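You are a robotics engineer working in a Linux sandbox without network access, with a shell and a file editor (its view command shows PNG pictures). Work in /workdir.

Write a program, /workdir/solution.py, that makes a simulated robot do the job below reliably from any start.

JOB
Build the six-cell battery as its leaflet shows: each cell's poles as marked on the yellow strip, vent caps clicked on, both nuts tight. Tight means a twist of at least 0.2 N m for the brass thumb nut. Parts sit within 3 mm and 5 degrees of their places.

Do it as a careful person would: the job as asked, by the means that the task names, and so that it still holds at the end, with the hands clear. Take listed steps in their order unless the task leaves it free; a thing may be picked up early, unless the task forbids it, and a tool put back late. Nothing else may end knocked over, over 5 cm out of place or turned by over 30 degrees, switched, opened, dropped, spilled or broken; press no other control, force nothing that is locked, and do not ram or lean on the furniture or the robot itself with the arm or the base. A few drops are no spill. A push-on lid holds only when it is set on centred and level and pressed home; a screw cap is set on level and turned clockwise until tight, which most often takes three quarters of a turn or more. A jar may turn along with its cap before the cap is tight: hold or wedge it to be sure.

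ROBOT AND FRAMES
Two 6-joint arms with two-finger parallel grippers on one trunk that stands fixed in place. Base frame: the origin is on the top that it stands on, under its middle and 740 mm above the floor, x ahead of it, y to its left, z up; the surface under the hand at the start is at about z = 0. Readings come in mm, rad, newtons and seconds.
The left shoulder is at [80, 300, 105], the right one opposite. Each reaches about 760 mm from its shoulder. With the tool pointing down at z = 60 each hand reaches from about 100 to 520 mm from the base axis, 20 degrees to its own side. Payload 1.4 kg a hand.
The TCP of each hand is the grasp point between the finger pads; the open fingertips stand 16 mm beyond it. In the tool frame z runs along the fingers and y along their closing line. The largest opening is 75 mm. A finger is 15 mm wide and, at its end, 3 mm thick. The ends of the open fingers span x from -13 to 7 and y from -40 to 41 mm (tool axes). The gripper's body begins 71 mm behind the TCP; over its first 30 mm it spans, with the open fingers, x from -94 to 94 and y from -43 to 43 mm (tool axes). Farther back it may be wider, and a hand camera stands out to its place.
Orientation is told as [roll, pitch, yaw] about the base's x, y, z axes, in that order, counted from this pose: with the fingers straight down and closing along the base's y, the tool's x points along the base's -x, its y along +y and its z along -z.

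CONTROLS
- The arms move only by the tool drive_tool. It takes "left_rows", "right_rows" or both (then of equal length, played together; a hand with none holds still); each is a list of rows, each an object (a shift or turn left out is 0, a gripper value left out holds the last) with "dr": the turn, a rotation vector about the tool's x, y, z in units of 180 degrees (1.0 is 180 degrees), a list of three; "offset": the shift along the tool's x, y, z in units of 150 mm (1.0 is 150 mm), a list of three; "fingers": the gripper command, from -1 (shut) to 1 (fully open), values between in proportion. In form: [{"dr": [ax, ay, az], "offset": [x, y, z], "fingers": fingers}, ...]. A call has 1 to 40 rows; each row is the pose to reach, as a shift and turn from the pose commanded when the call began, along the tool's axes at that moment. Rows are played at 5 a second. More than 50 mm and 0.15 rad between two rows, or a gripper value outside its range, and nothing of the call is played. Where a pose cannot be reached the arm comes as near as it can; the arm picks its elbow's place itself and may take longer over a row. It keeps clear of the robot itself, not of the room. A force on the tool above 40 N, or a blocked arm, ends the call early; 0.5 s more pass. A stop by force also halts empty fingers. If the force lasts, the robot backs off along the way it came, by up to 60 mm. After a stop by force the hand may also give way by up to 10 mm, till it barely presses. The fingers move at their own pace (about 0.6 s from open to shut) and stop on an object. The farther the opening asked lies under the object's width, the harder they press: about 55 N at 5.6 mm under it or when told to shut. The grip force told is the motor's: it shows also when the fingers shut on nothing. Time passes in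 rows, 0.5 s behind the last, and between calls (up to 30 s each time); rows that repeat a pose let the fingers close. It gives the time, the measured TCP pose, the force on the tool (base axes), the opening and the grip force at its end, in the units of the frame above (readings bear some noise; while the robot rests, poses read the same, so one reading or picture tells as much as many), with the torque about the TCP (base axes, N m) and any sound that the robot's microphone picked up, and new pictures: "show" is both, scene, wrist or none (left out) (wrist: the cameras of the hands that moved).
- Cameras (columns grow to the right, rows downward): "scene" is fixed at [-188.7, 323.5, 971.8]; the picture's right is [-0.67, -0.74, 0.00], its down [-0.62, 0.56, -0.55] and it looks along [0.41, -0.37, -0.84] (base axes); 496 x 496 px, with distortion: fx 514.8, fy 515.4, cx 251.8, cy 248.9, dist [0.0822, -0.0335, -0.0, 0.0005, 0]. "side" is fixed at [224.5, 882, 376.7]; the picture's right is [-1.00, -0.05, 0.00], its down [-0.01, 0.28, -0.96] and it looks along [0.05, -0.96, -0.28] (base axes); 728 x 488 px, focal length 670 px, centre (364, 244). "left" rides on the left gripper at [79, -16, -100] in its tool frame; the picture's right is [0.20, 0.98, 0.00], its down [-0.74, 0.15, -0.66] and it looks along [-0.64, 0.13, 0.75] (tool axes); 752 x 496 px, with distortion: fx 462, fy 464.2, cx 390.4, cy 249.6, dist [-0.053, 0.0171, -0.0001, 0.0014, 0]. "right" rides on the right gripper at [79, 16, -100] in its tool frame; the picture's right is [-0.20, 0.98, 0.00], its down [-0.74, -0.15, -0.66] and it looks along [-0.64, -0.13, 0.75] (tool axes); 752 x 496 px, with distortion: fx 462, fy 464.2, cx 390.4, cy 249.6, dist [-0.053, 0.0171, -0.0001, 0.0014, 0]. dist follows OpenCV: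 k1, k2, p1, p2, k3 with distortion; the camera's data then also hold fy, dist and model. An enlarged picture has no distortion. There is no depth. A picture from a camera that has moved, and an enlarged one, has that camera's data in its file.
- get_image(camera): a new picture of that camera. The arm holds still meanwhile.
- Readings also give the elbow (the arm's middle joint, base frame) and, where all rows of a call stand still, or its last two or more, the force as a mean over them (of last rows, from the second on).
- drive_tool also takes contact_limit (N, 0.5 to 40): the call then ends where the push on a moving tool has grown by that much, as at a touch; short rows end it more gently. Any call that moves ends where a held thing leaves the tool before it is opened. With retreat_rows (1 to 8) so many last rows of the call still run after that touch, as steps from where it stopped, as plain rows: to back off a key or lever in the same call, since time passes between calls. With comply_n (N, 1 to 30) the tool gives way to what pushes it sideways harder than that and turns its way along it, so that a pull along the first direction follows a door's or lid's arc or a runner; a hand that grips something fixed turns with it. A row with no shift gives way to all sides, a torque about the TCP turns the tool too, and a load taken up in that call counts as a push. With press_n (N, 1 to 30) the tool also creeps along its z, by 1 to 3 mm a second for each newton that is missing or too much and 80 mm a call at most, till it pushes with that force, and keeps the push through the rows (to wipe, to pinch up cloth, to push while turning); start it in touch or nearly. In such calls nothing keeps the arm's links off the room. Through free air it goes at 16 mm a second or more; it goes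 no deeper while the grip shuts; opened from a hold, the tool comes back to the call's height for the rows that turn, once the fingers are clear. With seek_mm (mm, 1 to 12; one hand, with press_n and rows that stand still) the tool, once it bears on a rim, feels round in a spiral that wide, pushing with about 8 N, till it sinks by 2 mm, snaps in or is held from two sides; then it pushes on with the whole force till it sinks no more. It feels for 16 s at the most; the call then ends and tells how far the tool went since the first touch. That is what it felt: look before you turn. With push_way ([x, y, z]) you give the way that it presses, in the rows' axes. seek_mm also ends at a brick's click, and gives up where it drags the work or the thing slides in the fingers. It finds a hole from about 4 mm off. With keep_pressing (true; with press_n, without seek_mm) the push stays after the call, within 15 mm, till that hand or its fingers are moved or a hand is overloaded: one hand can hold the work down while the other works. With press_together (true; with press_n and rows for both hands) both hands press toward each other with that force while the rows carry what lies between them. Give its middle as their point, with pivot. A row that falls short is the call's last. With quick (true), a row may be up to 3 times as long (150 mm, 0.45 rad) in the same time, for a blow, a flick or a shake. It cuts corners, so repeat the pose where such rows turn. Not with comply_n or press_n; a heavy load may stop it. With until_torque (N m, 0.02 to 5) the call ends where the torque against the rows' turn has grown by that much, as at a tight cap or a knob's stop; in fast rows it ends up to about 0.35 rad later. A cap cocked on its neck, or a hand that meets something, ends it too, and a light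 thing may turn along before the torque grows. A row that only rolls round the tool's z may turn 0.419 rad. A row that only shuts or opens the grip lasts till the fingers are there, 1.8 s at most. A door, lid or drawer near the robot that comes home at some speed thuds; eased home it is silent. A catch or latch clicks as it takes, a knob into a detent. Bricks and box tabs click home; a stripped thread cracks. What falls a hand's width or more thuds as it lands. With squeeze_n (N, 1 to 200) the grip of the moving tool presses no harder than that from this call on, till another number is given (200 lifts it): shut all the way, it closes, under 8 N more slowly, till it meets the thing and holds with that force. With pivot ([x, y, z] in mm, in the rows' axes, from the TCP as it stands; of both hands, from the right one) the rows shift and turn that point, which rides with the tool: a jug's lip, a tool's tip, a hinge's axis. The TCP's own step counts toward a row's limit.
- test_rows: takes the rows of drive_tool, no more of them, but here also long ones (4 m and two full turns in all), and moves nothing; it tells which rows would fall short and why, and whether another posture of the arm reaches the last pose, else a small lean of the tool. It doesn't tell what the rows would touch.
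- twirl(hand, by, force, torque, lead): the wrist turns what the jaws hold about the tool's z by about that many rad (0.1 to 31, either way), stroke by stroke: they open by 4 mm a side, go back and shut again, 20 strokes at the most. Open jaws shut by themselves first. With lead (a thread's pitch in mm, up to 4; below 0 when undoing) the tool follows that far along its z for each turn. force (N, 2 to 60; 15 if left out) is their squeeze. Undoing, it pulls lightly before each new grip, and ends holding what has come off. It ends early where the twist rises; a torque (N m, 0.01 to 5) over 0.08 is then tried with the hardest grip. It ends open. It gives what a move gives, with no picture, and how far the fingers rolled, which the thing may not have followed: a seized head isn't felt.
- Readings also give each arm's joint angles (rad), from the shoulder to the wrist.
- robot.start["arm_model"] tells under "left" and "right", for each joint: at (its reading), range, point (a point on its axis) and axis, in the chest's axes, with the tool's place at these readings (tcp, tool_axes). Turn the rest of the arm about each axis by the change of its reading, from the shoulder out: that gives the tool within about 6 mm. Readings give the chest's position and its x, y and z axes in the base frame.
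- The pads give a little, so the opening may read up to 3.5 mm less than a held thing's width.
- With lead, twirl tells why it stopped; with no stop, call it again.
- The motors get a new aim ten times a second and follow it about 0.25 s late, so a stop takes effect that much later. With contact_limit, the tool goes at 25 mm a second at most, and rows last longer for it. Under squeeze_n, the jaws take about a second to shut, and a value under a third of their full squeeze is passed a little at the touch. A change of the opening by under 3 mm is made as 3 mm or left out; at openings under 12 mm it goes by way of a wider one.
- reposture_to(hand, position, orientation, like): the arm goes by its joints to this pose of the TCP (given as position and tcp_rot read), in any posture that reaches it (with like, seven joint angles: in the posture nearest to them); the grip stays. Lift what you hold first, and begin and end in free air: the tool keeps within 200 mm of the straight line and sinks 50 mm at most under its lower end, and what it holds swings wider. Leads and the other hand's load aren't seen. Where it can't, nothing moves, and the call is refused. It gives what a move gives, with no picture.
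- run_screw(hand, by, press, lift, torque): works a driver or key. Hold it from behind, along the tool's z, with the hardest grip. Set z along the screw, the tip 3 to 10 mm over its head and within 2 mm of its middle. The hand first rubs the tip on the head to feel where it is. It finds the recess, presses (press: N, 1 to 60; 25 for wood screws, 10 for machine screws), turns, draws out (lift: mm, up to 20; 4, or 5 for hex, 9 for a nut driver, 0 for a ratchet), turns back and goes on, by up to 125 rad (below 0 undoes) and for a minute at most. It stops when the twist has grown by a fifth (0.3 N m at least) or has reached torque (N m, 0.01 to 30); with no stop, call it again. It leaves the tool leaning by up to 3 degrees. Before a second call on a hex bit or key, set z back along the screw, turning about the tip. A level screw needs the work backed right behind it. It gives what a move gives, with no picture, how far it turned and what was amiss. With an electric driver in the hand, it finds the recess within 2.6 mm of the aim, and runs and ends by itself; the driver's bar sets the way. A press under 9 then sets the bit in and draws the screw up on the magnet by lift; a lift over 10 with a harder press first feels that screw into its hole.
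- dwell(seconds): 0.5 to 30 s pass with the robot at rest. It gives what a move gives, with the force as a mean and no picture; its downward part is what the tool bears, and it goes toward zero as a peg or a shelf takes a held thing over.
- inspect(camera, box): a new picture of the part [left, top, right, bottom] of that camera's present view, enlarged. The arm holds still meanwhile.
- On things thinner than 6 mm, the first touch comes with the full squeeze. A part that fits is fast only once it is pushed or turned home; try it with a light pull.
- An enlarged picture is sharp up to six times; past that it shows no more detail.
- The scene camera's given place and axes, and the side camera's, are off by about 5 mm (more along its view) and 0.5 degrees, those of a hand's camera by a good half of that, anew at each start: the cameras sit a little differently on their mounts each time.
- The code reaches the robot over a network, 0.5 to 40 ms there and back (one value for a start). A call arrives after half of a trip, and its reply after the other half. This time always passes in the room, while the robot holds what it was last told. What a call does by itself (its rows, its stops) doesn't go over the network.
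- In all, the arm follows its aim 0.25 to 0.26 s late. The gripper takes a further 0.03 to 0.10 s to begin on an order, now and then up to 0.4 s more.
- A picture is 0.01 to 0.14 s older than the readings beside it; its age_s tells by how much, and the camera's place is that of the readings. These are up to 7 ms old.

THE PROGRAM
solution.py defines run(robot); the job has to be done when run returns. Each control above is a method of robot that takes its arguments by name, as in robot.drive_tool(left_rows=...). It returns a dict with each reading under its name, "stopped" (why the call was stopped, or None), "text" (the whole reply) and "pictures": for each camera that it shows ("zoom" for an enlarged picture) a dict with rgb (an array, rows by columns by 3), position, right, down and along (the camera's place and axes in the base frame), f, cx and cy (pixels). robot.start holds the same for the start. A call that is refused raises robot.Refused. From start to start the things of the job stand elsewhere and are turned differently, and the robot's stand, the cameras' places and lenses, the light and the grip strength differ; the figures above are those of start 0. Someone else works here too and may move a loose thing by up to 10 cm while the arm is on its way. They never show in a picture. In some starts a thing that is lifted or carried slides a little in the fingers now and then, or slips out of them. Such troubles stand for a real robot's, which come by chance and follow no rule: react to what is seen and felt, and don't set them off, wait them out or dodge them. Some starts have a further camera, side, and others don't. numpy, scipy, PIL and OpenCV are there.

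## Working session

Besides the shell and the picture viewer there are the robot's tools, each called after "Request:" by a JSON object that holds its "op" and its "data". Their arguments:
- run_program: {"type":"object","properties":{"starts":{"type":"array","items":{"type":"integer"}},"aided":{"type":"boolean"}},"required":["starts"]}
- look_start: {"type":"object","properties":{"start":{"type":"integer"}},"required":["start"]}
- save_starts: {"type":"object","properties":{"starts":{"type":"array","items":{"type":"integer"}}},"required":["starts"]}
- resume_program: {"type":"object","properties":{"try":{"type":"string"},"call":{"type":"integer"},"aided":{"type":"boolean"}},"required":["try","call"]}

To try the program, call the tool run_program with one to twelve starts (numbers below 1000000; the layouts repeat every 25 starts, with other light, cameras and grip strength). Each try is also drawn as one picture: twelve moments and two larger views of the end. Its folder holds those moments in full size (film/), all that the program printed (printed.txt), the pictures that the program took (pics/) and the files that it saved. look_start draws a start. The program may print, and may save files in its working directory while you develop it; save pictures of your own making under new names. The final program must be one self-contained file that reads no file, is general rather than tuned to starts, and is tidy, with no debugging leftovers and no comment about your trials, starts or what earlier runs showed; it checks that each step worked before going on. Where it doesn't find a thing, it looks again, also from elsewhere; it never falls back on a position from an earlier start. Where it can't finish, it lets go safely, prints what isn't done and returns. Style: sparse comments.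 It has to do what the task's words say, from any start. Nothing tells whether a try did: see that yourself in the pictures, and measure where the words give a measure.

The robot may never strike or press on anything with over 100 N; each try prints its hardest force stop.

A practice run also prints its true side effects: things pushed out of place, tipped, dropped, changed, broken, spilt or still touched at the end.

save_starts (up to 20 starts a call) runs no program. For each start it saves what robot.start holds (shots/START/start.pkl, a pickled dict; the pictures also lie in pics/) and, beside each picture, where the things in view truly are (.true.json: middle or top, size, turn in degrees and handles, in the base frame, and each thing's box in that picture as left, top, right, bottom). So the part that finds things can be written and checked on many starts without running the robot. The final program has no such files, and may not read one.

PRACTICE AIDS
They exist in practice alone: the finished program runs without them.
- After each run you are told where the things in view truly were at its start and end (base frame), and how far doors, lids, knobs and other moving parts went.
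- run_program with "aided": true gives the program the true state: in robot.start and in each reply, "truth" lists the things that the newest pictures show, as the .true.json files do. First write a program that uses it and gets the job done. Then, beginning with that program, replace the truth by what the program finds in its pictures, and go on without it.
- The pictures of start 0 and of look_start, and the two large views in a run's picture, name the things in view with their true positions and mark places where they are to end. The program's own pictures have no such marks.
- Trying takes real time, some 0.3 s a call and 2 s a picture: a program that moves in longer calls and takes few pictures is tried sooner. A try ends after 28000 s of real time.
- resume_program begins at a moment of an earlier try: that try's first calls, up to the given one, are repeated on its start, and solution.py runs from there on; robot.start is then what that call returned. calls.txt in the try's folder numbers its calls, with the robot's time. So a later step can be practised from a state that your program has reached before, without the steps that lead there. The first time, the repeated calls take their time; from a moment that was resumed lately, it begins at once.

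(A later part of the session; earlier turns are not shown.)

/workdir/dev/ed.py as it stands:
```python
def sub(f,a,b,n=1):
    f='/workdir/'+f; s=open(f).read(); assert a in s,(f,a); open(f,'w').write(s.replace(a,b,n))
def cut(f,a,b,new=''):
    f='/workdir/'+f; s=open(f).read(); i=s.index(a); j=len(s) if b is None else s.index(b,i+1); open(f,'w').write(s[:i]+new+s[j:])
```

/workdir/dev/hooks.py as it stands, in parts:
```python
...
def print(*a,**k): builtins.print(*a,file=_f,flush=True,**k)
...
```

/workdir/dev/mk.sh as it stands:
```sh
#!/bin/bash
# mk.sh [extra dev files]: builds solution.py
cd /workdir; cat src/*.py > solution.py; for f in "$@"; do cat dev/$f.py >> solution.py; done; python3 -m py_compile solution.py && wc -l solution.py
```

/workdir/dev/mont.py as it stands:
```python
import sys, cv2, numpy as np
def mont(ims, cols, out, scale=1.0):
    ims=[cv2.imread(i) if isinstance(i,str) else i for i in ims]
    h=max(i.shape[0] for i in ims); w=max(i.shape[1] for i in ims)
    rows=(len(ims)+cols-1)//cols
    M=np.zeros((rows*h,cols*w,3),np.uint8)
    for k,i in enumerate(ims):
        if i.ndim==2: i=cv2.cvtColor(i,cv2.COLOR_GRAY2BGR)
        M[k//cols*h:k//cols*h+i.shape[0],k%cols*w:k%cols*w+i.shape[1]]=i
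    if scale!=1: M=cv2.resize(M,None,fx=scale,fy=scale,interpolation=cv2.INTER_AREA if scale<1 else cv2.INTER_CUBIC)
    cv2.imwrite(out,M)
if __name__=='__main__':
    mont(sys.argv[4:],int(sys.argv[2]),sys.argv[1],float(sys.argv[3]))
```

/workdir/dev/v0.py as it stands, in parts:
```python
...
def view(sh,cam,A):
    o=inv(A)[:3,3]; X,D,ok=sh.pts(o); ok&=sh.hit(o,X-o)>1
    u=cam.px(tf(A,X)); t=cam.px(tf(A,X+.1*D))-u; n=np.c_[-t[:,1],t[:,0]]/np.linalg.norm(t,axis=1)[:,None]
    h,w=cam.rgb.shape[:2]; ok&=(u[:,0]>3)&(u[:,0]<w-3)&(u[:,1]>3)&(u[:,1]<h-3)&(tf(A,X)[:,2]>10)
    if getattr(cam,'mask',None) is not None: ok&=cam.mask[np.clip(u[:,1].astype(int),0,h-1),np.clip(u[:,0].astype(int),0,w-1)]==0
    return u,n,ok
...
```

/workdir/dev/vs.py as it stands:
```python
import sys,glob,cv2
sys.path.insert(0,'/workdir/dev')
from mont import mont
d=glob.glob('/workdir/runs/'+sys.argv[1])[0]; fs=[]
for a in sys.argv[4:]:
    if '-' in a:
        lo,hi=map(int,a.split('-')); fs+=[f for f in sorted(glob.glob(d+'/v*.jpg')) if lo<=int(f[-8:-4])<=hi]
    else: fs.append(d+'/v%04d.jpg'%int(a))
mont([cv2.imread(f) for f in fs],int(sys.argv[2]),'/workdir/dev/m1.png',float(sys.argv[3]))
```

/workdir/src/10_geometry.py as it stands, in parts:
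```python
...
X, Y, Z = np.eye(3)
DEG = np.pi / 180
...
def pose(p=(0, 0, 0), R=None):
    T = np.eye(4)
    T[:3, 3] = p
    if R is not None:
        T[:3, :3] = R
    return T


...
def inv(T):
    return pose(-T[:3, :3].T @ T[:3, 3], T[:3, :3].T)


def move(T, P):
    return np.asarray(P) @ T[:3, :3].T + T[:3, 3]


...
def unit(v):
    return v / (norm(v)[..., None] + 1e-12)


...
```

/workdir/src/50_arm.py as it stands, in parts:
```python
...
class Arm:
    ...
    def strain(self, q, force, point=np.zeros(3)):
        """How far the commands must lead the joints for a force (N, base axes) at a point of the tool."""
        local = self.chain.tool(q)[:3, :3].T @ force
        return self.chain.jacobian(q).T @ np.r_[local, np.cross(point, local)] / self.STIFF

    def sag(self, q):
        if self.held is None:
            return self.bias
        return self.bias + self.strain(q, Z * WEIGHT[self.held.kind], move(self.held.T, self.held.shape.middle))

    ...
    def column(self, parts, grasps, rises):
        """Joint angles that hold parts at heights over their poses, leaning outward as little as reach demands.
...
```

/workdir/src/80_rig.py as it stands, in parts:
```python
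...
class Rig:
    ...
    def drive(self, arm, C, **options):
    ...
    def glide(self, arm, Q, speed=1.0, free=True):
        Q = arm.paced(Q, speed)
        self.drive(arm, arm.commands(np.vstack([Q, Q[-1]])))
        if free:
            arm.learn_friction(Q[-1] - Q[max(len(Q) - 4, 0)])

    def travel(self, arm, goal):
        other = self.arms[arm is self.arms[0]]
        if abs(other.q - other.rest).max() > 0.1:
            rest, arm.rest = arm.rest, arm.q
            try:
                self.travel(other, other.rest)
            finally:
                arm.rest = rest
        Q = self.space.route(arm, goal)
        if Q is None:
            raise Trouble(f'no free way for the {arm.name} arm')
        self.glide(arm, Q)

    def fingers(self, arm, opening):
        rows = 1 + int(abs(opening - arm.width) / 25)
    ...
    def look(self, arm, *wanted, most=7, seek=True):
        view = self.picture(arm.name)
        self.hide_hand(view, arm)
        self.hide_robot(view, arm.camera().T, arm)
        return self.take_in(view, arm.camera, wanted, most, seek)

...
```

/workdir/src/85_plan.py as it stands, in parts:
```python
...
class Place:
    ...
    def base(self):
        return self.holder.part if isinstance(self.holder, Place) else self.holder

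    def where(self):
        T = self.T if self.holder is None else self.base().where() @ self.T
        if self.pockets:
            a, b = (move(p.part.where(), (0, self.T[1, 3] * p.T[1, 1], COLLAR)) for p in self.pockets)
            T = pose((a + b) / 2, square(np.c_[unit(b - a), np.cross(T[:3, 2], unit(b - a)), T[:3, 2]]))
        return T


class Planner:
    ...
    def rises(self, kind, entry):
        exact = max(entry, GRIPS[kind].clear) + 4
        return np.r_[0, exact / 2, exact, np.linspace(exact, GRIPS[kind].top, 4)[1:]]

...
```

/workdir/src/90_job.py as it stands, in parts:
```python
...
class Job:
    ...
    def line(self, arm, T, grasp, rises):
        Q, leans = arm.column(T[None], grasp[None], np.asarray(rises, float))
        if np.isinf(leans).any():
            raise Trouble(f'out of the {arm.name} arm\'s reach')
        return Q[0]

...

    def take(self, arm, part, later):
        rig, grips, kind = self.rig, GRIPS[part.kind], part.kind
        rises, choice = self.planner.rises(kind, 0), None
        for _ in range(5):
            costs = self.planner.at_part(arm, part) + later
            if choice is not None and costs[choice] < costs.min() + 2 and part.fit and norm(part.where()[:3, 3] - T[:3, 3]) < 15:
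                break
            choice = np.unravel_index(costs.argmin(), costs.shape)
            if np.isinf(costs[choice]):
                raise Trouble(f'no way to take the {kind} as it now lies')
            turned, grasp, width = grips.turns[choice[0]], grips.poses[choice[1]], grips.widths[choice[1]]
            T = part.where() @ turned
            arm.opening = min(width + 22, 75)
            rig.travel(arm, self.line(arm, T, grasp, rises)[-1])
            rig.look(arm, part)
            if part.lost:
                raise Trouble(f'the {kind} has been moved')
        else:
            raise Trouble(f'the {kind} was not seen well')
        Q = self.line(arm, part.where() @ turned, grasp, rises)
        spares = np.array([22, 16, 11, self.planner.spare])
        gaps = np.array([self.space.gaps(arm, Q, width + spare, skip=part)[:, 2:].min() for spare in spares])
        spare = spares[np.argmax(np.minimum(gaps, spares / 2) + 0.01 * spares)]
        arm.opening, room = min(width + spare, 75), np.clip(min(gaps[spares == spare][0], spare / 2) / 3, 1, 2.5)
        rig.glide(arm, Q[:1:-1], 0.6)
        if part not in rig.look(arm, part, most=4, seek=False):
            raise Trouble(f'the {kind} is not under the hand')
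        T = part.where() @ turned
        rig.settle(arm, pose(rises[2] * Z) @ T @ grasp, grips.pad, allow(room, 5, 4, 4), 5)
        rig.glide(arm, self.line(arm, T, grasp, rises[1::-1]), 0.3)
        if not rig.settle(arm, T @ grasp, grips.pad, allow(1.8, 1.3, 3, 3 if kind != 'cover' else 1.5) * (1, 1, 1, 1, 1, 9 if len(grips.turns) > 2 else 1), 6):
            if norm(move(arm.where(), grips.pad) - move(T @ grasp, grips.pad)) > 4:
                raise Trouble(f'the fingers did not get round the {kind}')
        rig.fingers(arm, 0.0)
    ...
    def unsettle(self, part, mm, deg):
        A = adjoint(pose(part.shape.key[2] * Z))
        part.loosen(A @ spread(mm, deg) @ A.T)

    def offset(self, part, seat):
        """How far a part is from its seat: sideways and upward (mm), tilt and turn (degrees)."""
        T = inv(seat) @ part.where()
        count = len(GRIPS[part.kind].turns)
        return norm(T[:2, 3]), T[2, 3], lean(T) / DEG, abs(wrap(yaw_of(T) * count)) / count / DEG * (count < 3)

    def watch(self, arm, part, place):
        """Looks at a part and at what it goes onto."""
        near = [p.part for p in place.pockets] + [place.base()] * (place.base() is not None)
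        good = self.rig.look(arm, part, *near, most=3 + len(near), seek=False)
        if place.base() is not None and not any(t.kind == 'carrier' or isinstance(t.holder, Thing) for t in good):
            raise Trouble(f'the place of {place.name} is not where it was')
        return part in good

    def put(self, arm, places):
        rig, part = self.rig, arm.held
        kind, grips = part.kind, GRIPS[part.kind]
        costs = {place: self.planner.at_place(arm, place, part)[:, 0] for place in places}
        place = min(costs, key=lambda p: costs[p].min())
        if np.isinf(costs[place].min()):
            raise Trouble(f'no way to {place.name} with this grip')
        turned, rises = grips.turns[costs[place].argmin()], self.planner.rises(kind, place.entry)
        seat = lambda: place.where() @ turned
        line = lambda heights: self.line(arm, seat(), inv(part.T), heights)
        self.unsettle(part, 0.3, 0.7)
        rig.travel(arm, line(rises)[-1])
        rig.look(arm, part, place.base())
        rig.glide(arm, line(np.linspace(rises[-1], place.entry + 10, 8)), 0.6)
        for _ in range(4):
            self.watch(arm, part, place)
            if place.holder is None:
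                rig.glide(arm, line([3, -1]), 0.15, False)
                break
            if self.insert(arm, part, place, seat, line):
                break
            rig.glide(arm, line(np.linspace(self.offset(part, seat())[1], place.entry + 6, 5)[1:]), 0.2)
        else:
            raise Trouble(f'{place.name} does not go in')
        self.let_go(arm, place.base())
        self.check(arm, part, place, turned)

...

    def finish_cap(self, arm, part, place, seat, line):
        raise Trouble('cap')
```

Request:
{"op": "run_program", "data": {"starts": [0,4], "aided": true}}

```text
start 0: the program ran to its end; ended at 111 s after 73 calls; force stops 0; side effects: none; picture: runs/012_start0/film.png
truly, at the start (base frame, mm): blue cell carrier middle [319.0, -90.0, 72.0], turned 93.0 degrees; wet cell middle [367.0, 122.0, 53.0], turned -175.0 degrees; wet cell middle [129.0, 196.0, 53.0], turned 57.0 degrees; wet cell middle [242.0, 135.0, 53.0], turned -40.0 degrees; wet cell middle [269.0, 217.0, 53.0], turned 35.0 degrees; wet cell middle [416.0, 308.0, 53.0], turned -20.0 degrees; wet cell middle [482.0, 232.0, 53.0], turned 43.0 degrees; cell link middle [535.0, -393.0, 12.0], turned -148.0 degrees; cell link middle [227.0, -106.0, 12.0], turned -152.0 degrees; cell link middle [445.0, -243.0, 12.0], turned -75.0 degrees; cell link middle [163.0, -200.0, 12.0], turned -176.0 degrees; cell link middle [272.0, -395.0, 12.0], turned 106.0 degrees; clear cover middle [484.0, -23.0, 20.0], turned -89.0 degrees; vent cap middle [103.0, -143.0, 8.0], turned -5.0 degrees; vent cap middle [246.0, -461.0, 8.0], turned 118.0 degrees; vent cap middle [565.0, -313.0, 8.0], turned 145.0 degrees
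truly, at the end (base frame, mm): blue cell carrier middle [319.0, -90.0, 72.0], turned 93.0 degrees; wet cell middle [367.0, 122.0, 53.0], turned -175.0 degrees; wet cell middle [129.0, 196.0, 53.0], turned 57.0 degrees; wet cell middle [242.0, 135.0, 53.0], turned -40.0 degrees; wet cell middle [316.0, -27.0, 61.0], turned 93.0 degrees; wet cell middle [416.0, 308.0, 53.0], turned -20.0 degrees; wet cell middle [482.0, 232.0, 53.0], turned 43.0 degrees; cell link middle [535.0, -393.0, 12.0], turned -148.0 degrees; cell link middle [227.0, -106.0, 12.0], turned -152.0 degrees; cell link middle [445.0, -243.0, 12.0], turned -75.0 degrees; cell link middle [163.0, -200.0, 12.0], turned -176.0 degrees; cell link middle [272.0, -395.0, 12.0], turned 106.0 degrees; clear cover middle [484.0, -23.0, 20.0], turned -89.0 degrees; vent cap middle [103.0, -143.0, 8.0], turned -5.0 degrees; vent cap middle [246.0, -461.0, 8.0], turned 118.0 degrees; vent cap middle [565.0, -313.0, 8.0], turned 145.0 degrees
Trouble('the cell was not seen well')

start 4: the program ran to its end; ended at 132 s after 90 calls; force stops 0; side effects: none; picture: runs/012_start4/film.png
truly, at the start (base frame, mm): blue cell carrier middle [354.0, -104.0, 72.0], turned -88.0 degrees; wet cell middle [324.0, 335.0, 53.0], turned 72.0 degrees; wet cell middle [407.0, 152.0, 53.0], turned 16.0 degrees; wet cell middle [498.0, 184.0, 53.0], turned -38.0 degrees; wet cell middle [198.0, -3.0, 53.0], turned 17.0 degrees; wet cell middle [561.0, 268.0, 53.0], turned -20.0 degrees; wet cell middle [459.0, 268.0, 53.0], turned -78.0 degrees; cell link middle [448.0, -281.0, 12.0], turned -41.0 degrees; cell link middle [188.0, -490.0, 12.0], turned -7.0 degrees; cell link middle [576.0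, -453.0, 12.0], turned -4.0 degrees; cell link middle [121.0, -41.0, 12.0], turned -160.0 degrees; cell link middle [140.0, -184.0, 12.0], turned -57.0 degrees; clear cover middle [467.0, -62.0, 20.0], turned -88.0 degrees; vent cap middle [528.0, -411.0, 8.0], turned 92.0 degrees; vent cap middle [231.0, -305.0, 8.0], turned 39.0 degrees; vent cap middle [484.0, -389.0, 8.0], turned -143.0 degrees
truly, at the end (base frame, mm): blue cell carrier middle [354.0, -104.0, 72.0], turned -88.0 degrees; wet cell middle [324.0, 335.0, 53.0], turned 72.0 degrees; wet cell middle [350.0, 1.0, 61.0], turned -88.0 degrees; wet cell middle [498.0, 184.0, 53.0], turned -38.0 degrees; wet cell middle [356.0, -167.0, 61.0], turned -88.0 degrees; wet cell middle [561.0, 268.0, 53.0], turned -20.0 degrees; wet cell middle [459.0, 268.0, 53.0], turned -78.0 degrees; cell link middle [448.0, -281.0, 12.0], turned -41.0 degrees; cell link middle [188.0, -490.0, 12.0], turned -7.0 degrees; cell link middle [576.0, -453.0, 12.0], turned -4.0 degrees; cell link middle [121.0, -41.0, 12.0], turned -160.0 degrees; cell link middle [140.0, -184.0, 12.0], turned -57.0 degrees; clear cover middle [467.0, -62.0, 20.0], turned -88.0 degrees; vent cap middle [528.0, -411.0, 8.0], turned 92.0 degrees; vent cap middle [231.0, -305.0, 8.0], turned 39.0 degrees; vent cap middle [484.0, -389.0, 8.0], turned -143.0 degrees
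Trouble('the cell was not seen well')
```

```bash
cd /workdir; sed -n '/ADVANCE/,$p' runs/012_start0/log.txt | grep -v '^  File\|^    ' | cut -c1-170 | head -50; sed -n '/ADVANCE/,$p' runs/012_start4/log.txt | grep -v '^  File\|^    '| cut -c1-170 | head -70; python3 dev/vs.py 012_start0 4 0.55 36-68
```

```text
ADVANCE 35 t=61 cpu=11 ['cell 1', 'cell 3', 'cell 5']
  choose 35-35 0.4s cost 2.1 left cell at [288. 212.] -> ['cell 1', 'cell 3', 'cell 5']
   look 38 W car=78 cov=73 cel=72 cel=73 cel=87 cel=67 cel=91
   look 40 W car=71 cel=79 cov=69 cel=72
   settle 40 0 [0.1 1.5 0.1 0.2 0.3 0.6] -> [0.1 1.5 0.1 0.2 0.3 0.6] True
   settle 41 0 [-0.6 -0.   0.5 -0.1 -0.1  0. ] -> [-0.6 -0.   0.5 -0.1 -0.1  0. ] True
  hold 42-42 0.0s w 31.7 q [-0.2  -0.4   2.34  0.84 -0.38 -0.59]
   look 44 W car=77 cel=61 cov=79
  take 35-44 1.1s w 31.7 in hand [40.55  0.43 73.1 ] [-0.51 -0.   -0.86]
   look 46 W cov=89 cel=68 cel=85 cel=79 cap=81
   look 48 W car=66 cov=85 cel=65 cel=82
   settle 48 7 [ 3.1 -1.8  4.7 -1.9 -1.8  0.2] -> [ 0.3  0.6  1.2 -0.5 -0.4  0.6] True
   look 56 W car=63 cov=85 cel=68 cel=81
   settle 56 0 [ 0.3  1.   1.5 -0.5 -0.5  0.6] -> [ 0.3  1.   1.5 -0.5 -0.5  0.6] True
   look 59 W car=62 cov=84 cel=63 cel=81
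  insert 48-59 0.4s cell 5 True off [0.42 0.19 0.33 0.31] F [ 1.4 -2.2  2.4] q [-0.98  0.37  1.53  0.97  0.42  1.06]
   look 62 W car=62 cov=78 cel=82 cel=81
  check 61-63 0.2s cell 5 off [0.22 0.02 0.27 0.22] rel [0.19 0.12 0.02]
ADVANCE 63 t=102 cpu=14 ['cell 1', 'cell 3']
  choose 63-63 0.3s cost 1.8 left cell at [387. 117.] -> ['cell 1', 'cell 3']
   look 65 W cov=96 cel=73 cel=69 cel!18
   look 67 W cov=95 cel=69 cel=71 cel!17
   look 69 W cov=97 cel=70 cel=70
   look 71 W cov=97 cel=71 cel=73 cel!19 nut!16
   look 73 W cov=97 cel=68 cel=71 cel!20
Traceback (most recent call last):
sol.Trouble: the cell was not seen well

ADVANCE 30 t=48 cpu=11 ['cell 1', 'cell 3', 'cell 5']
  choose 30-30 0.3s cost 0.9 right cell at [209. -34.] -> ['cell 1', 'cell 3', 'cell 5']
   look 32 W car=66 cel=77 cel=74 cel=83 cel=69 nut=64 nut=75 nut!17 nut!15 nut!12 nut!0
   look 34 W cel=67 car=75 cel=69 cel=62
   settle 34 0 [ 0.8 -0.8  3.8  0.3 -0.2 -0.5] -> [ 0.8 -0.8  3.8  0.3 -0.2 -0.5] True
   settle 35 0 [ 0.5  1.5  0.4  0.2 -0.2  0.2] -> [ 0.5  1.5  0.4  0.2 -0.2  0.2] True
  hold 36-36 0.0s w 31.6 q [1.16 0.16 1.79 0.96 0.15 0.78]
   look 38 W car=63 cel=62 cel=77 lin=61 nut!30 nut!13 nut!18 nut!0 nut!17 nut!20
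  take 30-38 1.4s w 31.6 in hand [18.32 -0.14 82.45] [-0.26  0.   -0.97]
   look 40 W car=69 cov=91 cel=65 lin=81 lin=73 cap=83 cap=84
   look 42 W car=80 cov=91 cel=72 lin=86
   settle 42 2 [ 1.4  1.8 -2.4  0.6 -1.4  0.2] -> [ 0.3  0.1  0.  -0.  -0.5  0.5] True
   look 45 W car=81 cov=91 cel=72 lin=86
   settle 45 0 [ 0.5 -0.1  0.5 -0.1 -0.4  0.4] -> [ 0.5 -0.1  0.5 -0.1 -0.4  0.4] True
   look 48 W car=82 cov=91 cel=68 lin=86
  insert 42-48 0.4s cell 5 True off [0.29 0.5  0.42 0.07] F [1.4 0.4 2.6] q [ 0.45  0.11  1.82  0.94 -0.12 -0.32]
   look 51 W car=78 cov=91 cel=78 lin=90
  check 50-52 0.3s cell 5 off [0.36 0.06 0.32 0.25] rel [ 0.36 -0.02  0.06]
ADVANCE 52 t=83 cpu=14 ['cell 1', 'cell 3']
  choose 52-52 0.2s cost 2.3 left cell at [418. 124.] -> ['cell 1', 'cell 3']
   look 55 W cel=77 cel=69 cel=76 cel=97
   look 57 W cel=72 cel=67 cel=57 cel=73
   settle 57 1 [-1.   1.1  6.7 -0.4 -0.9 -0. ] -> [ 0.6 -1.1  4.5 -0.9 -0.8 -0.1] True
   settle 59 3 [ 0.1  0.7  2.3  0.2 -0.2  0. ] -> [-0.9 -0.3 -1.2 -0.3  0.2  0.1] True
  hold 63-63 0.0s w 51.6 q [-0.41  0.34  1.56  1.02  0.17  0.66]
   look 65 W cel=64 cel!0 cel=72 nut!25 nut!36
  take 52-65 0.8s w 51.6 in hand [21.95 -0.35 82.69] [-0.27  0.   -0.96]
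   look 67 W car=61 cel=68 cov=81 cel!0 lin=80 lin!0 cap=71
   look 69 W car=63 cel=78 cov=91 cel=87
   settle 69 3 [ 2.3 -0.5  0.5 -1.2 -1.1 -0.1] -> [ 0.3 -0.5  0.1 -0.5  0.  -0.2] True
   look 73 W car=66 cel=76 cov=91 cel=85
   settle 73 0 [ 0.5 -0.2  0.4 -0.5 -0.  -0.1] -> [ 0.5 -0.2  0.4 -0.5 -0.  -0.1] True
   look 76 W car=73 cov=89 cel=77 cel=84
  insert 69-76 0.4s cell 1 True off [0.41 0.37 0.53 0.04] F [ 2.2 -3.   0.4] q [-0.81  0.49  1.31  1.12 -0.19 -0.74]
   look 79 W car=74 cov=85 cel=90 cel=86
  check 78-80 0.2s cell 1 off [ 0.28 -0.02  0.21  0.19] rel [ 0.01 -0.28 -0.02]
ADVANCE 80 t=123 cpu=16 ['cell 3']
  choose 80-80 0.1s cost 1.8 left cell at [469. 241.] -> ['cell 3']
   look 82 W cel=75
   look 84 W cel=73 nut!16
   look 86 W cel=71 nut!16
   look 88 W cel=71 nut!17
   look 90 W cel=70 nut!18
Traceback (most recent call last):
sol.Trouble: the cell was not seen well
```

View /workdir/dev/m1.png

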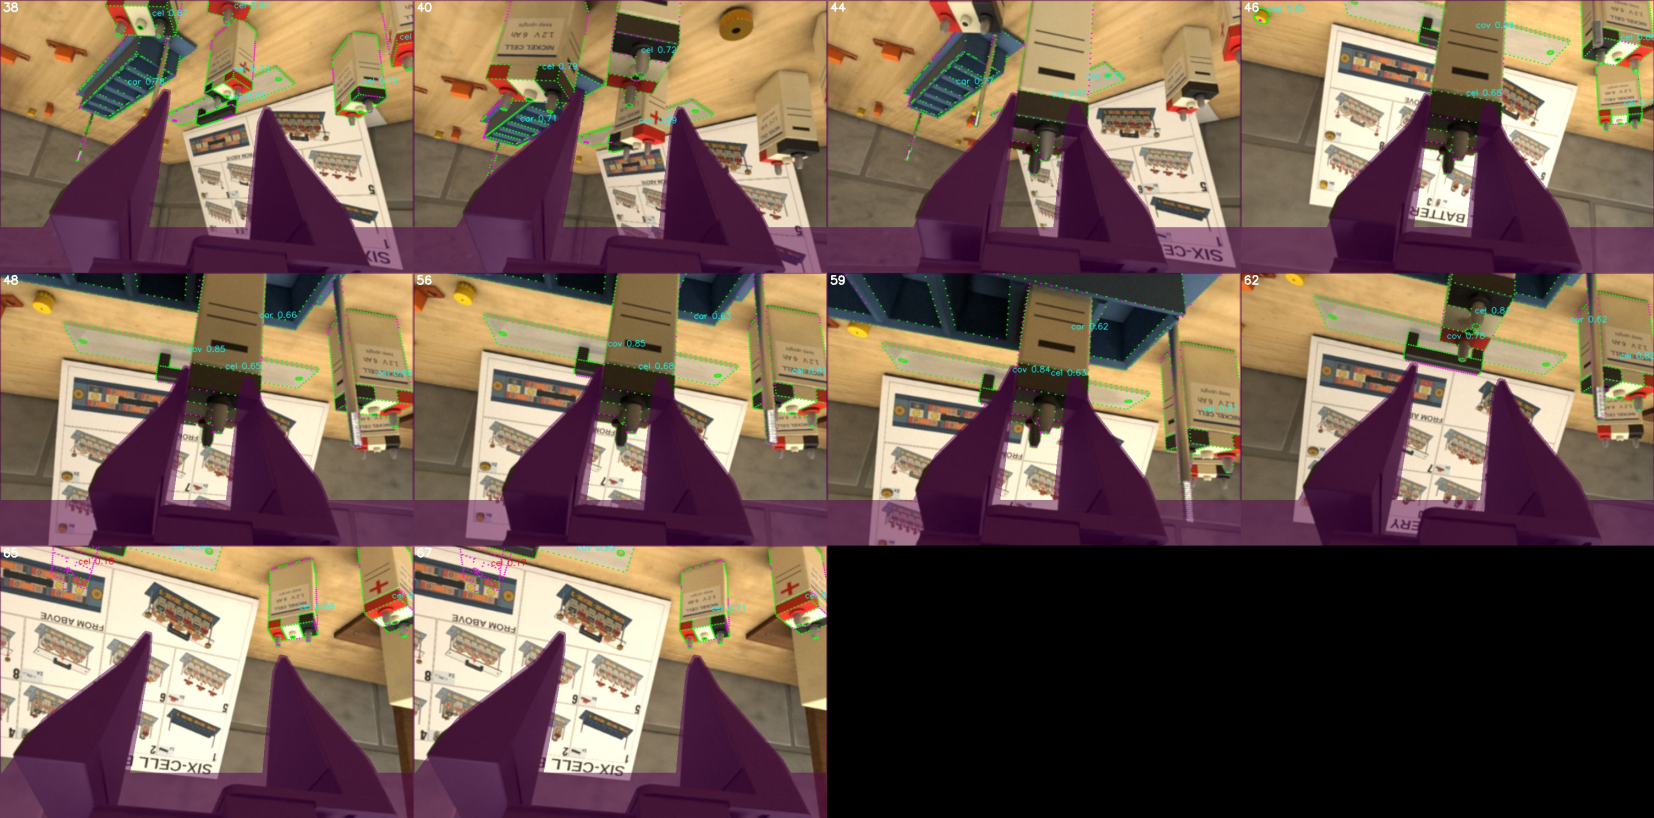

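```bash
cd /workdir/dev; python3 - <<'E'
from ed import *
J='src/90_job.py'
sub(J,"    def take(self, arm, part, later):",'''    def sight(self, arm, T, grasp, height, point):
        """Takes the hand over T, set back as far as its camera needs to have the point in view."""
        back = unit((T @ grasp)[:3, 0] * (1, 1, 0))
        ways = np.array([(k, h) for h in (1, 0.8, 0.6) for k in (0, 25, 50, 80, 120)])
        Q, leans = arm.column(np.array([pose(k * back + h * height * Z) @ T for k, h in ways]), grasp, np.zeros(1))
        Q, leans = Q[:, 0], leans[:, 0]
        eyes = arm.where(Q) @ arm.mount.T
        P = ((point - eyes[:, :3, 3])[:, None] @ eyes[:, :3, :3])[:, 0]
        gaps = self.space.gaps(arm, Q, max(arm.opening, arm.width * bool(arm.held)), arm.held and move(arm.held.T, arm.held.shape.bulk))
        cost = 30 * np.maximum(-0.3 - P[:, 1] / P[:, 2], 0) + ways @ (0.01, -3) + 30 * np.exp(-gaps.min(1) / 4) + leans
        cost[leans > (22 * DEG if arm.held and arm.held.kind == 'cell' else 1)] += 50
        self.rig.travel(arm, Q[cost.argmin()])

    def take(self, arm, part, later):''')
sub(J,"            rig.travel(arm, self.line(arm, T, grasp, rises)[-1])\n","            self.sight(arm, T, grasp, rises[2] + 45, move(T, part.shape.key))\n")
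sub(J,"        rig.glide(arm, Q[:1:-1], 0.6)\n","        rig.travel(arm, Q[2], 0.6)\n")
sub(J,'''        rig.travel(arm, line(rises)[-1])
        rig.look(arm, part, place.base())
        rig.glide(arm, line(np.linspace(rises[-1], place.entry + 10, 8)), 0.6)
''','''        self.sight(arm, seat(), inv(part.T), rises[-1], move(seat(), place.entry * Z))
        rig.look(arm, part, place.base())
        rig.travel(arm, line(rises)[-1], then=line(np.linspace(rises[-1], place.entry + 8, 8)), speed=0.6)
''')
R='src/80_rig.py'
sub(R,"def travel(self, arm, goal):","def travel(self, arm, goal, speed=1.0, then=np.zeros((0, 6))):")
sub(R,"        self.glide(arm, Q)\n\n    def fingers","        self.glide(arm, np.vstack([Q, then]), speed)\n\n    def fingers")
cut(J,"    def finish_cap(",None,'''    def finish_cap(self, arm, part, place, seat, line):
        rig = self.rig
        print('   capstart', np.array(self.offset(part, seat())), arm.force)
        for force in (4, 8, 12, 16, 20, 25, 30):
            rig.drive(arm, [arm.q + arm.sag(arm.q) + arm.strain(arm.q, -force * Z, part.T[:3, 3]) + arm.band * Y.repeat(2) * 0] * 2)
            print('   cap', force, (inv(seat()) @ part.where())[:3, 3], np.array(self.offset(part, seat()))[2], arm.force, arm.torque, (arm.aimed - arm.q) * 1000, arm.width)
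            if 'click' in rig.heard:
                print(rig.heard)
                break
        rig.drive(arm, [arm.q + arm.sag(arm.q)] * 2)
        self.unsettle(part, 0.7, 1.5)
        self.watch(arm, part, place)
        return True
''')
E
./mk.sh hooks r_job
```

```text
1973 solution.py
```

Request:
{"op": "run_program", "data": {"starts": [0,4], "aided": true}}

```text
start 0: the program ran to its end; ended at 135 s after 87 calls; force stops 0; side effects: nb cell0 is still touched; picture: runs/013_start0/film.png
truly, at the start (base frame, mm): blue cell carrier middle [319.0, -90.0, 72.0], turned 93.0 degrees; wet cell middle [367.0, 122.0, 53.0], turned -175.0 degrees; wet cell middle [129.0, 196.0, 53.0], turned 57.0 degrees; wet cell middle [242.0, 135.0, 53.0], turned -40.0 degrees; wet cell middle [269.0, 217.0, 53.0], turned 35.0 degrees; wet cell middle [416.0, 308.0, 53.0], turned -20.0 degrees; wet cell middle [482.0, 232.0, 53.0], turned 43.0 degrees; cell link middle [535.0, -393.0, 12.0], turned -148.0 degrees; cell link middle [227.0, -106.0, 12.0], turned -152.0 degrees; cell link middle [445.0, -243.0, 12.0], turned -75.0 degrees; cell link middle [163.0, -200.0, 12.0], turned -176.0 degrees; cell link middle [272.0, -395.0, 12.0], turned 106.0 degrees; clear cover middle [484.0, -23.0, 20.0], turned -89.0 degrees; vent cap middle [103.0, -143.0, 8.0], turned -5.0 degrees; vent cap middle [246.0, -461.0, 8.0], turned 118.0 degrees; vent cap middle [565.0, -313.0, 8.0], turned 145.0 degrees
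truly, at the end (base frame, mm): blue cell carrier middle [319.0, -90.0, 72.0], turned 93.0 degrees; wet cell middle [365.0, 125.0, 168.0], turned -175.0 degrees; wet cell middle [129.0, 196.0, 53.0], turned 57.0 degrees; wet cell middle [242.0, 135.0, 53.0], turned -40.0 degrees; wet cell middle [316.0, -28.0, 61.0], turned 93.0 degrees; wet cell middle [416.0, 308.0, 53.0], turned -20.0 degrees; wet cell middle [482.0, 232.0, 53.0], turned 43.0 degrees; cell link middle [535.0, -393.0, 12.0], turned -148.0 degrees; cell link middle [227.0, -106.0, 12.0], turned -152.0 degrees; cell link middle [445.0, -243.0, 12.0], turned -75.0 degrees; cell link middle [163.0, -200.0, 12.0], turned -176.0 degrees; cell link middle [272.0, -395.0, 12.0], turned 106.0 degrees; clear cover middle [484.0, -23.0, 20.0], turned -89.0 degrees; vent cap middle [103.0, -143.0, 8.0], turned -5.0 degrees; vent cap middle [246.0, -461.0, 8.0], turned 118.0 degrees; vent cap middle [565.0, -313.0, 8.0], turned 145.0 degrees
Trouble('no free way for the left arm')

start 4: the program ran to its end; ended at 456 s after 302 calls; force stops 0; side effects: none; picture: runs/013_start4/film.png
truly, at the start (base frame, mm): blue cell carrier middle [354.0, -104.0, 72.0], turned -88.0 degrees; wet cell middle [324.0, 335.0, 53.0], turned 72.0 degrees; wet cell middle [407.0, 152.0, 53.0], turned 16.0 degrees; wet cell middle [498.0, 184.0, 53.0], turned -38.0 degrees; wet cell middle [198.0, -3.0, 53.0], turned 17.0 degrees; wet cell middle [561.0, 268.0, 53.0], turned -20.0 degrees; wet cell middle [459.0, 268.0, 53.0], turned -78.0 degrees; cell link middle [448.0, -281.0, 12.0], turned -41.0 degrees; cell link middle [188.0, -490.0, 12.0], turned -7.0 degrees; cell link middle [576.0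, -453.0, 12.0], turned -4.0 degrees; cell link middle [121.0, -41.0, 12.0], turned -160.0 degrees; cell link middle [140.0, -184.0, 12.0], turned -57.0 degrees; clear cover middle [467.0, -62.0, 20.0], turned -88.0 degrees; vent cap middle [528.0, -411.0, 8.0], turned 92.0 degrees; vent cap middle [231.0, -305.0, 8.0], turned 39.0 degrees; vent cap middle [484.0, -389.0, 8.0], turned -143.0 degrees
truly, at the end (base frame, mm): blue cell carrier middle [354.0, -104.0, 72.0], turned -88.0 degrees; wet cell middle [352.0, -41.0, 61.0], turned 92.0 degrees; wet cell middle [350.0, 1.0, 61.0], turned -89.0 degrees; wet cell middle [357.0, -209.0, 61.0], turned 92.0 degrees; wet cell middle [355.0, -167.0, 61.0], turned -88.0 degrees; wet cell middle [354.0, -125.0, 61.0], turned 92.0 degrees; wet cell middle [353.0, -83.0, 61.0], turned -88.0 degrees; cell link middle [448.0, -281.0, 12.0], turned -41.0 degrees; cell link middle [188.0, -490.0, 12.0], turned -7.0 degrees; cell link middle [576.0, -453.0, 12.0], turned -4.0 degrees; cell link middle [121.0, -41.0, 12.0], turned -160.0 degrees; cell link middle [140.0, -184.0, 12.0], turned -57.0 degrees; clear cover middle [467.0, -62.0, 20.0], turned -88.0 degrees; vent cap middle [355.0, -167.0, 106.0], turned 151.0 degrees; vent cap middle [231.0, -305.0, 8.0], turned 39.0 degrees; vent cap middle [353.0, -83.0, 106.0], turned -80.0 degrees
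Trouble('the cap is not under the hand')
```

```bash
cd /workdir && ls && wc -l src/*.py dev/*.py && tail -n 60 runs/013_start4/log.txt
```

```text
__pycache__
dev
pics
runs
shots
solution.py
src
start0
   173 src/10_geometry.py
   252 src/20_shapes.py
   239 src/30_view.py
    91 src/40_belief.py
   167 src/50_arm.py
   263 src/60_world.py
   111 src/70_space.py
   216 src/80_rig.py
   118 src/85_plan.py
   244 src/90_job.py
    34 dev/col1.py
    13 dev/col2.py
    19 dev/dims1.py
    31 dev/dims2.py
    33 dev/dims3.py
    24 dev/e1.py
    17 dev/e2.py
    18 dev/e3.py
    33 dev/e4.py
    16 dev/e5.py
    14 dev/e6.py
     4 dev/ed.py
    48 dev/ex0.py
    44 dev/ex1.py
    15 dev/fin0.py
    53 dev/fin1.py
    92 dev/hooks.py
    37 dev/kin0.py
    12 dev/leaf.py
    22 dev/lib.py
    13 dev/mont.py
     7 dev/pk.py
    10 dev/plot.py
     7 dev/r_job.py
    10 dev/r_survey.py
    11 dev/t1.py
     7 dev/t10.py
     9 dev/t11.py
    19 dev/t12.py
    11 dev/t13.py
    10 dev/t2.py
    12 dev/t3.py
    26 dev/t4.py
    32 dev/t5.py
    11 dev/t6.py
     7 dev/t7.py
    26 dev/t8.py
    34 dev/t9.py
    13 dev/top.py
   103 dev/v0.py
     9 dev/vs.py
    17 dev/why.py
  2857 total
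   look 263 W car=65 cov=74 cel=67 cap!34
  insert 251-263 0.5s vent cap 3 True off [ 1.42 -0.6   1.89  0.  ] F [-1.2 -1.3  2.7] q [ 0.67  0.22  1.6   0.98 -0.05  0.  ]
   look 266 W car=64 cov=86 cel=72 cap=55
  check 265-267 0.2s vent cap 3 off [0.29 0.71 0.62 0.  ] rel [0.15 0.25 0.71]
ADVANCE 267 t=410 cpu=48 ['vent cap 1', 'vent cap 2', 'vent cap 4', 'vent cap 5', 'vent cap 6']
  choose 267-267 2.0s cost 2.6 right cap at [ 528. -418.] -> ['vent cap 1', 'vent cap 2', 'vent cap 4', 'vent cap 5', 'vent cap 6']
   look 269 W lin=63 cap=88
   look 271 W lin=59 cap=89
   settle 271 2 [ 0.7 -2.3  1.9 -0.4 -0.4 -0.2] -> [ 1.1  0.4  2.1  0.5 -0.4 -0.1] True
   settle 274 1 [-1.4  0.3 -2.5  0.2  0.4 -0. ] -> [-1.1  0.7 -0.9  0.4  0.5  1.6] True
  hold 276-276 0.0s w 14.5 q [-0.2   0.73  1.23  0.92 -0.3  -0.76]
   look 278 W lin=77 cap=86
  take 267-278 0.7s w 14.5 in hand [ 5.69 -0.11 20.16] [-0.35  0.   -0.94]
   look 280 W car=67 cov=90 cel=81 cel=81 cel=68 cel=86 cap=68
   look 282 W car=69 cov=85 cel=74 cap=54
   settle 282 1 [ 1.1 -1.3 -3.3  0.2 -1.   0.1] -> [-0.2 -0.1 -1.1  0.6 -1.   1.7] True
   look 284 W car=61 cov=75 cel=69 cap=53
   settle 284 0 [-0.4 -0.4 -1.5  0.5 -0.8  1.6] -> [-0.4 -0.4 -1.5  0.5 -0.8  1.6] True
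   capstart [1.45 0.24 2.03 0.  ] [-1.7 -0.6  2.7]
   cap 4 [ 0.36 -0.8   0.35] 2.0373795634180962 [0.3 0.9 4.9] [-0.01  0.02  0.01] [-1.67 14.33 14.46  8.47  4.48 -0.8 ] 14.5
   cap 8 [ 0.76 -0.16 -0.21] 2.1886543865541856 [-0.2  0.7  5.4] [ 0.   -0.02  0.  ] [-0.04 26.25 30.18 21.56  6.98 -5.2 ] 14.5
   cap 12 [ 0.58  0.36 -0.48] 2.2503615359592737 [0.9 0.9 9.7] [-0.01 -0.02  0.04] [ 0.85 44.83 41.75 35.17 14.29 -5.45] 14.5
   cap 16 [ 0.55  1.08 -1.46] 2.433910680365481 [ 0.4 -0.1 14.1] [0.05 0.02 0.05] [-1.32 57.87 55.71 48.   22.97 -4.97] 14.5
   SOUND 290 heard: snap
   cap 20 [ 0.34  1.61 -2.92] 2.630622717730655 [-0.1 -0.7 18. ] [0.   0.02 0.  ] [ 0.81 73.09 67.85 61.26 26.85 -7.33] 14.5
   cap 25 [-1.39  2.86 -5.85] 3.353360917298346 [ 0.7  0.5 24.6] [ 0.   -0.07  0.03] [ 0.94 88.84 83.84 70.24 35.35 -7.51] 14.5
   cap 30 [-1.93  3.1  -8.49] 3.860522298885628 [-0.5  0.7 29.8] [ 0.02 -0.08  0.03] [  2.36 105.18 103.11  79.06  40.71 -11.5 ] 14.5
   look 294 W car=63 cov!39 cel=61 cap!46
  insert 282-294 0.5s vent cap 5 True off [ 1.67 -0.82  2.12  0.  ] F [-0.6 -0.4  4. ] q [ 0.48  0.08  1.75  1.01 -0.19 -0.4 ]
   look 297 W car=65 cov=85 cel=72 cap=71
  check 296-298 0.2s vent cap 5 off [0.49 0.55 1.09 0.  ] rel [0.48 0.1  0.55]
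ADVANCE 298 t=447 cpu=52 ['vent cap 1', 'vent cap 2', 'vent cap 4', 'vent cap 6']
  choose 298-298 1.7s cost 2.8 right cap at [ 251. -159.] -> ['vent cap 1', 'vent cap 2', 'vent cap 4', 'vent cap 6']
   look 300 W car=67 cov!0 cel=71 cel=71 cel=55 cel=74 cap=63
   look 302 W car=74 cov!0 cel!87 cap!47
Traceback (most recent call last):
  File "solution.py", line 1971, in run
    job.build()
    ~~~~~~~~~^^
  File "solution.py", line 1860, in build
    self.advance([place for place in places if not place.part])
    ~~~~~~~~~~~~^^^^^^^^^^^^^^^^^^^^^^^^^^^^^^^^^^^^^^^^^^^^^^^
  File "solution.py", line 1908, in <lambda>
    old=getattr(cls,name); setattr(cls,name,lambda s,*a,**k:f(old,s,*a,**k))
                                                            ~^^^^^^^^^^^^^^
  File "solution.py", line 1964, in _
    dump(s,'job%04d.pkl'%D.n); print('ADVANCE',D.n,'t=%.0f'%D.t,'cpu=%.0f'%time.process_time(),[p.name for p in places]); return old(s,places)
                                                                                                                                 ~~~^^^^^^^^^^
  File "solution.py", line 1854, in advance
    self.take(arm, part, later)
    ~~~~~~~~~^^^^^^^^^^^^^^^^^^
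  File "solution.py", line 1908, in <lambda>
    old=getattr(cls,name); setattr(cls,name,lambda s,*a,**k:f(old,s,*a,**k))
                                                            ~^^^^^^^^^^^^^^
  File "solution.py", line 1952, in _
    r=old(s,*a,**k); x=fmt(s,r,*a)
  File "solution.py", line 1726, in take
    raise Trouble(f'the {kind} is not under the hand')
sol.Trouble: the cap is not under the hand
```

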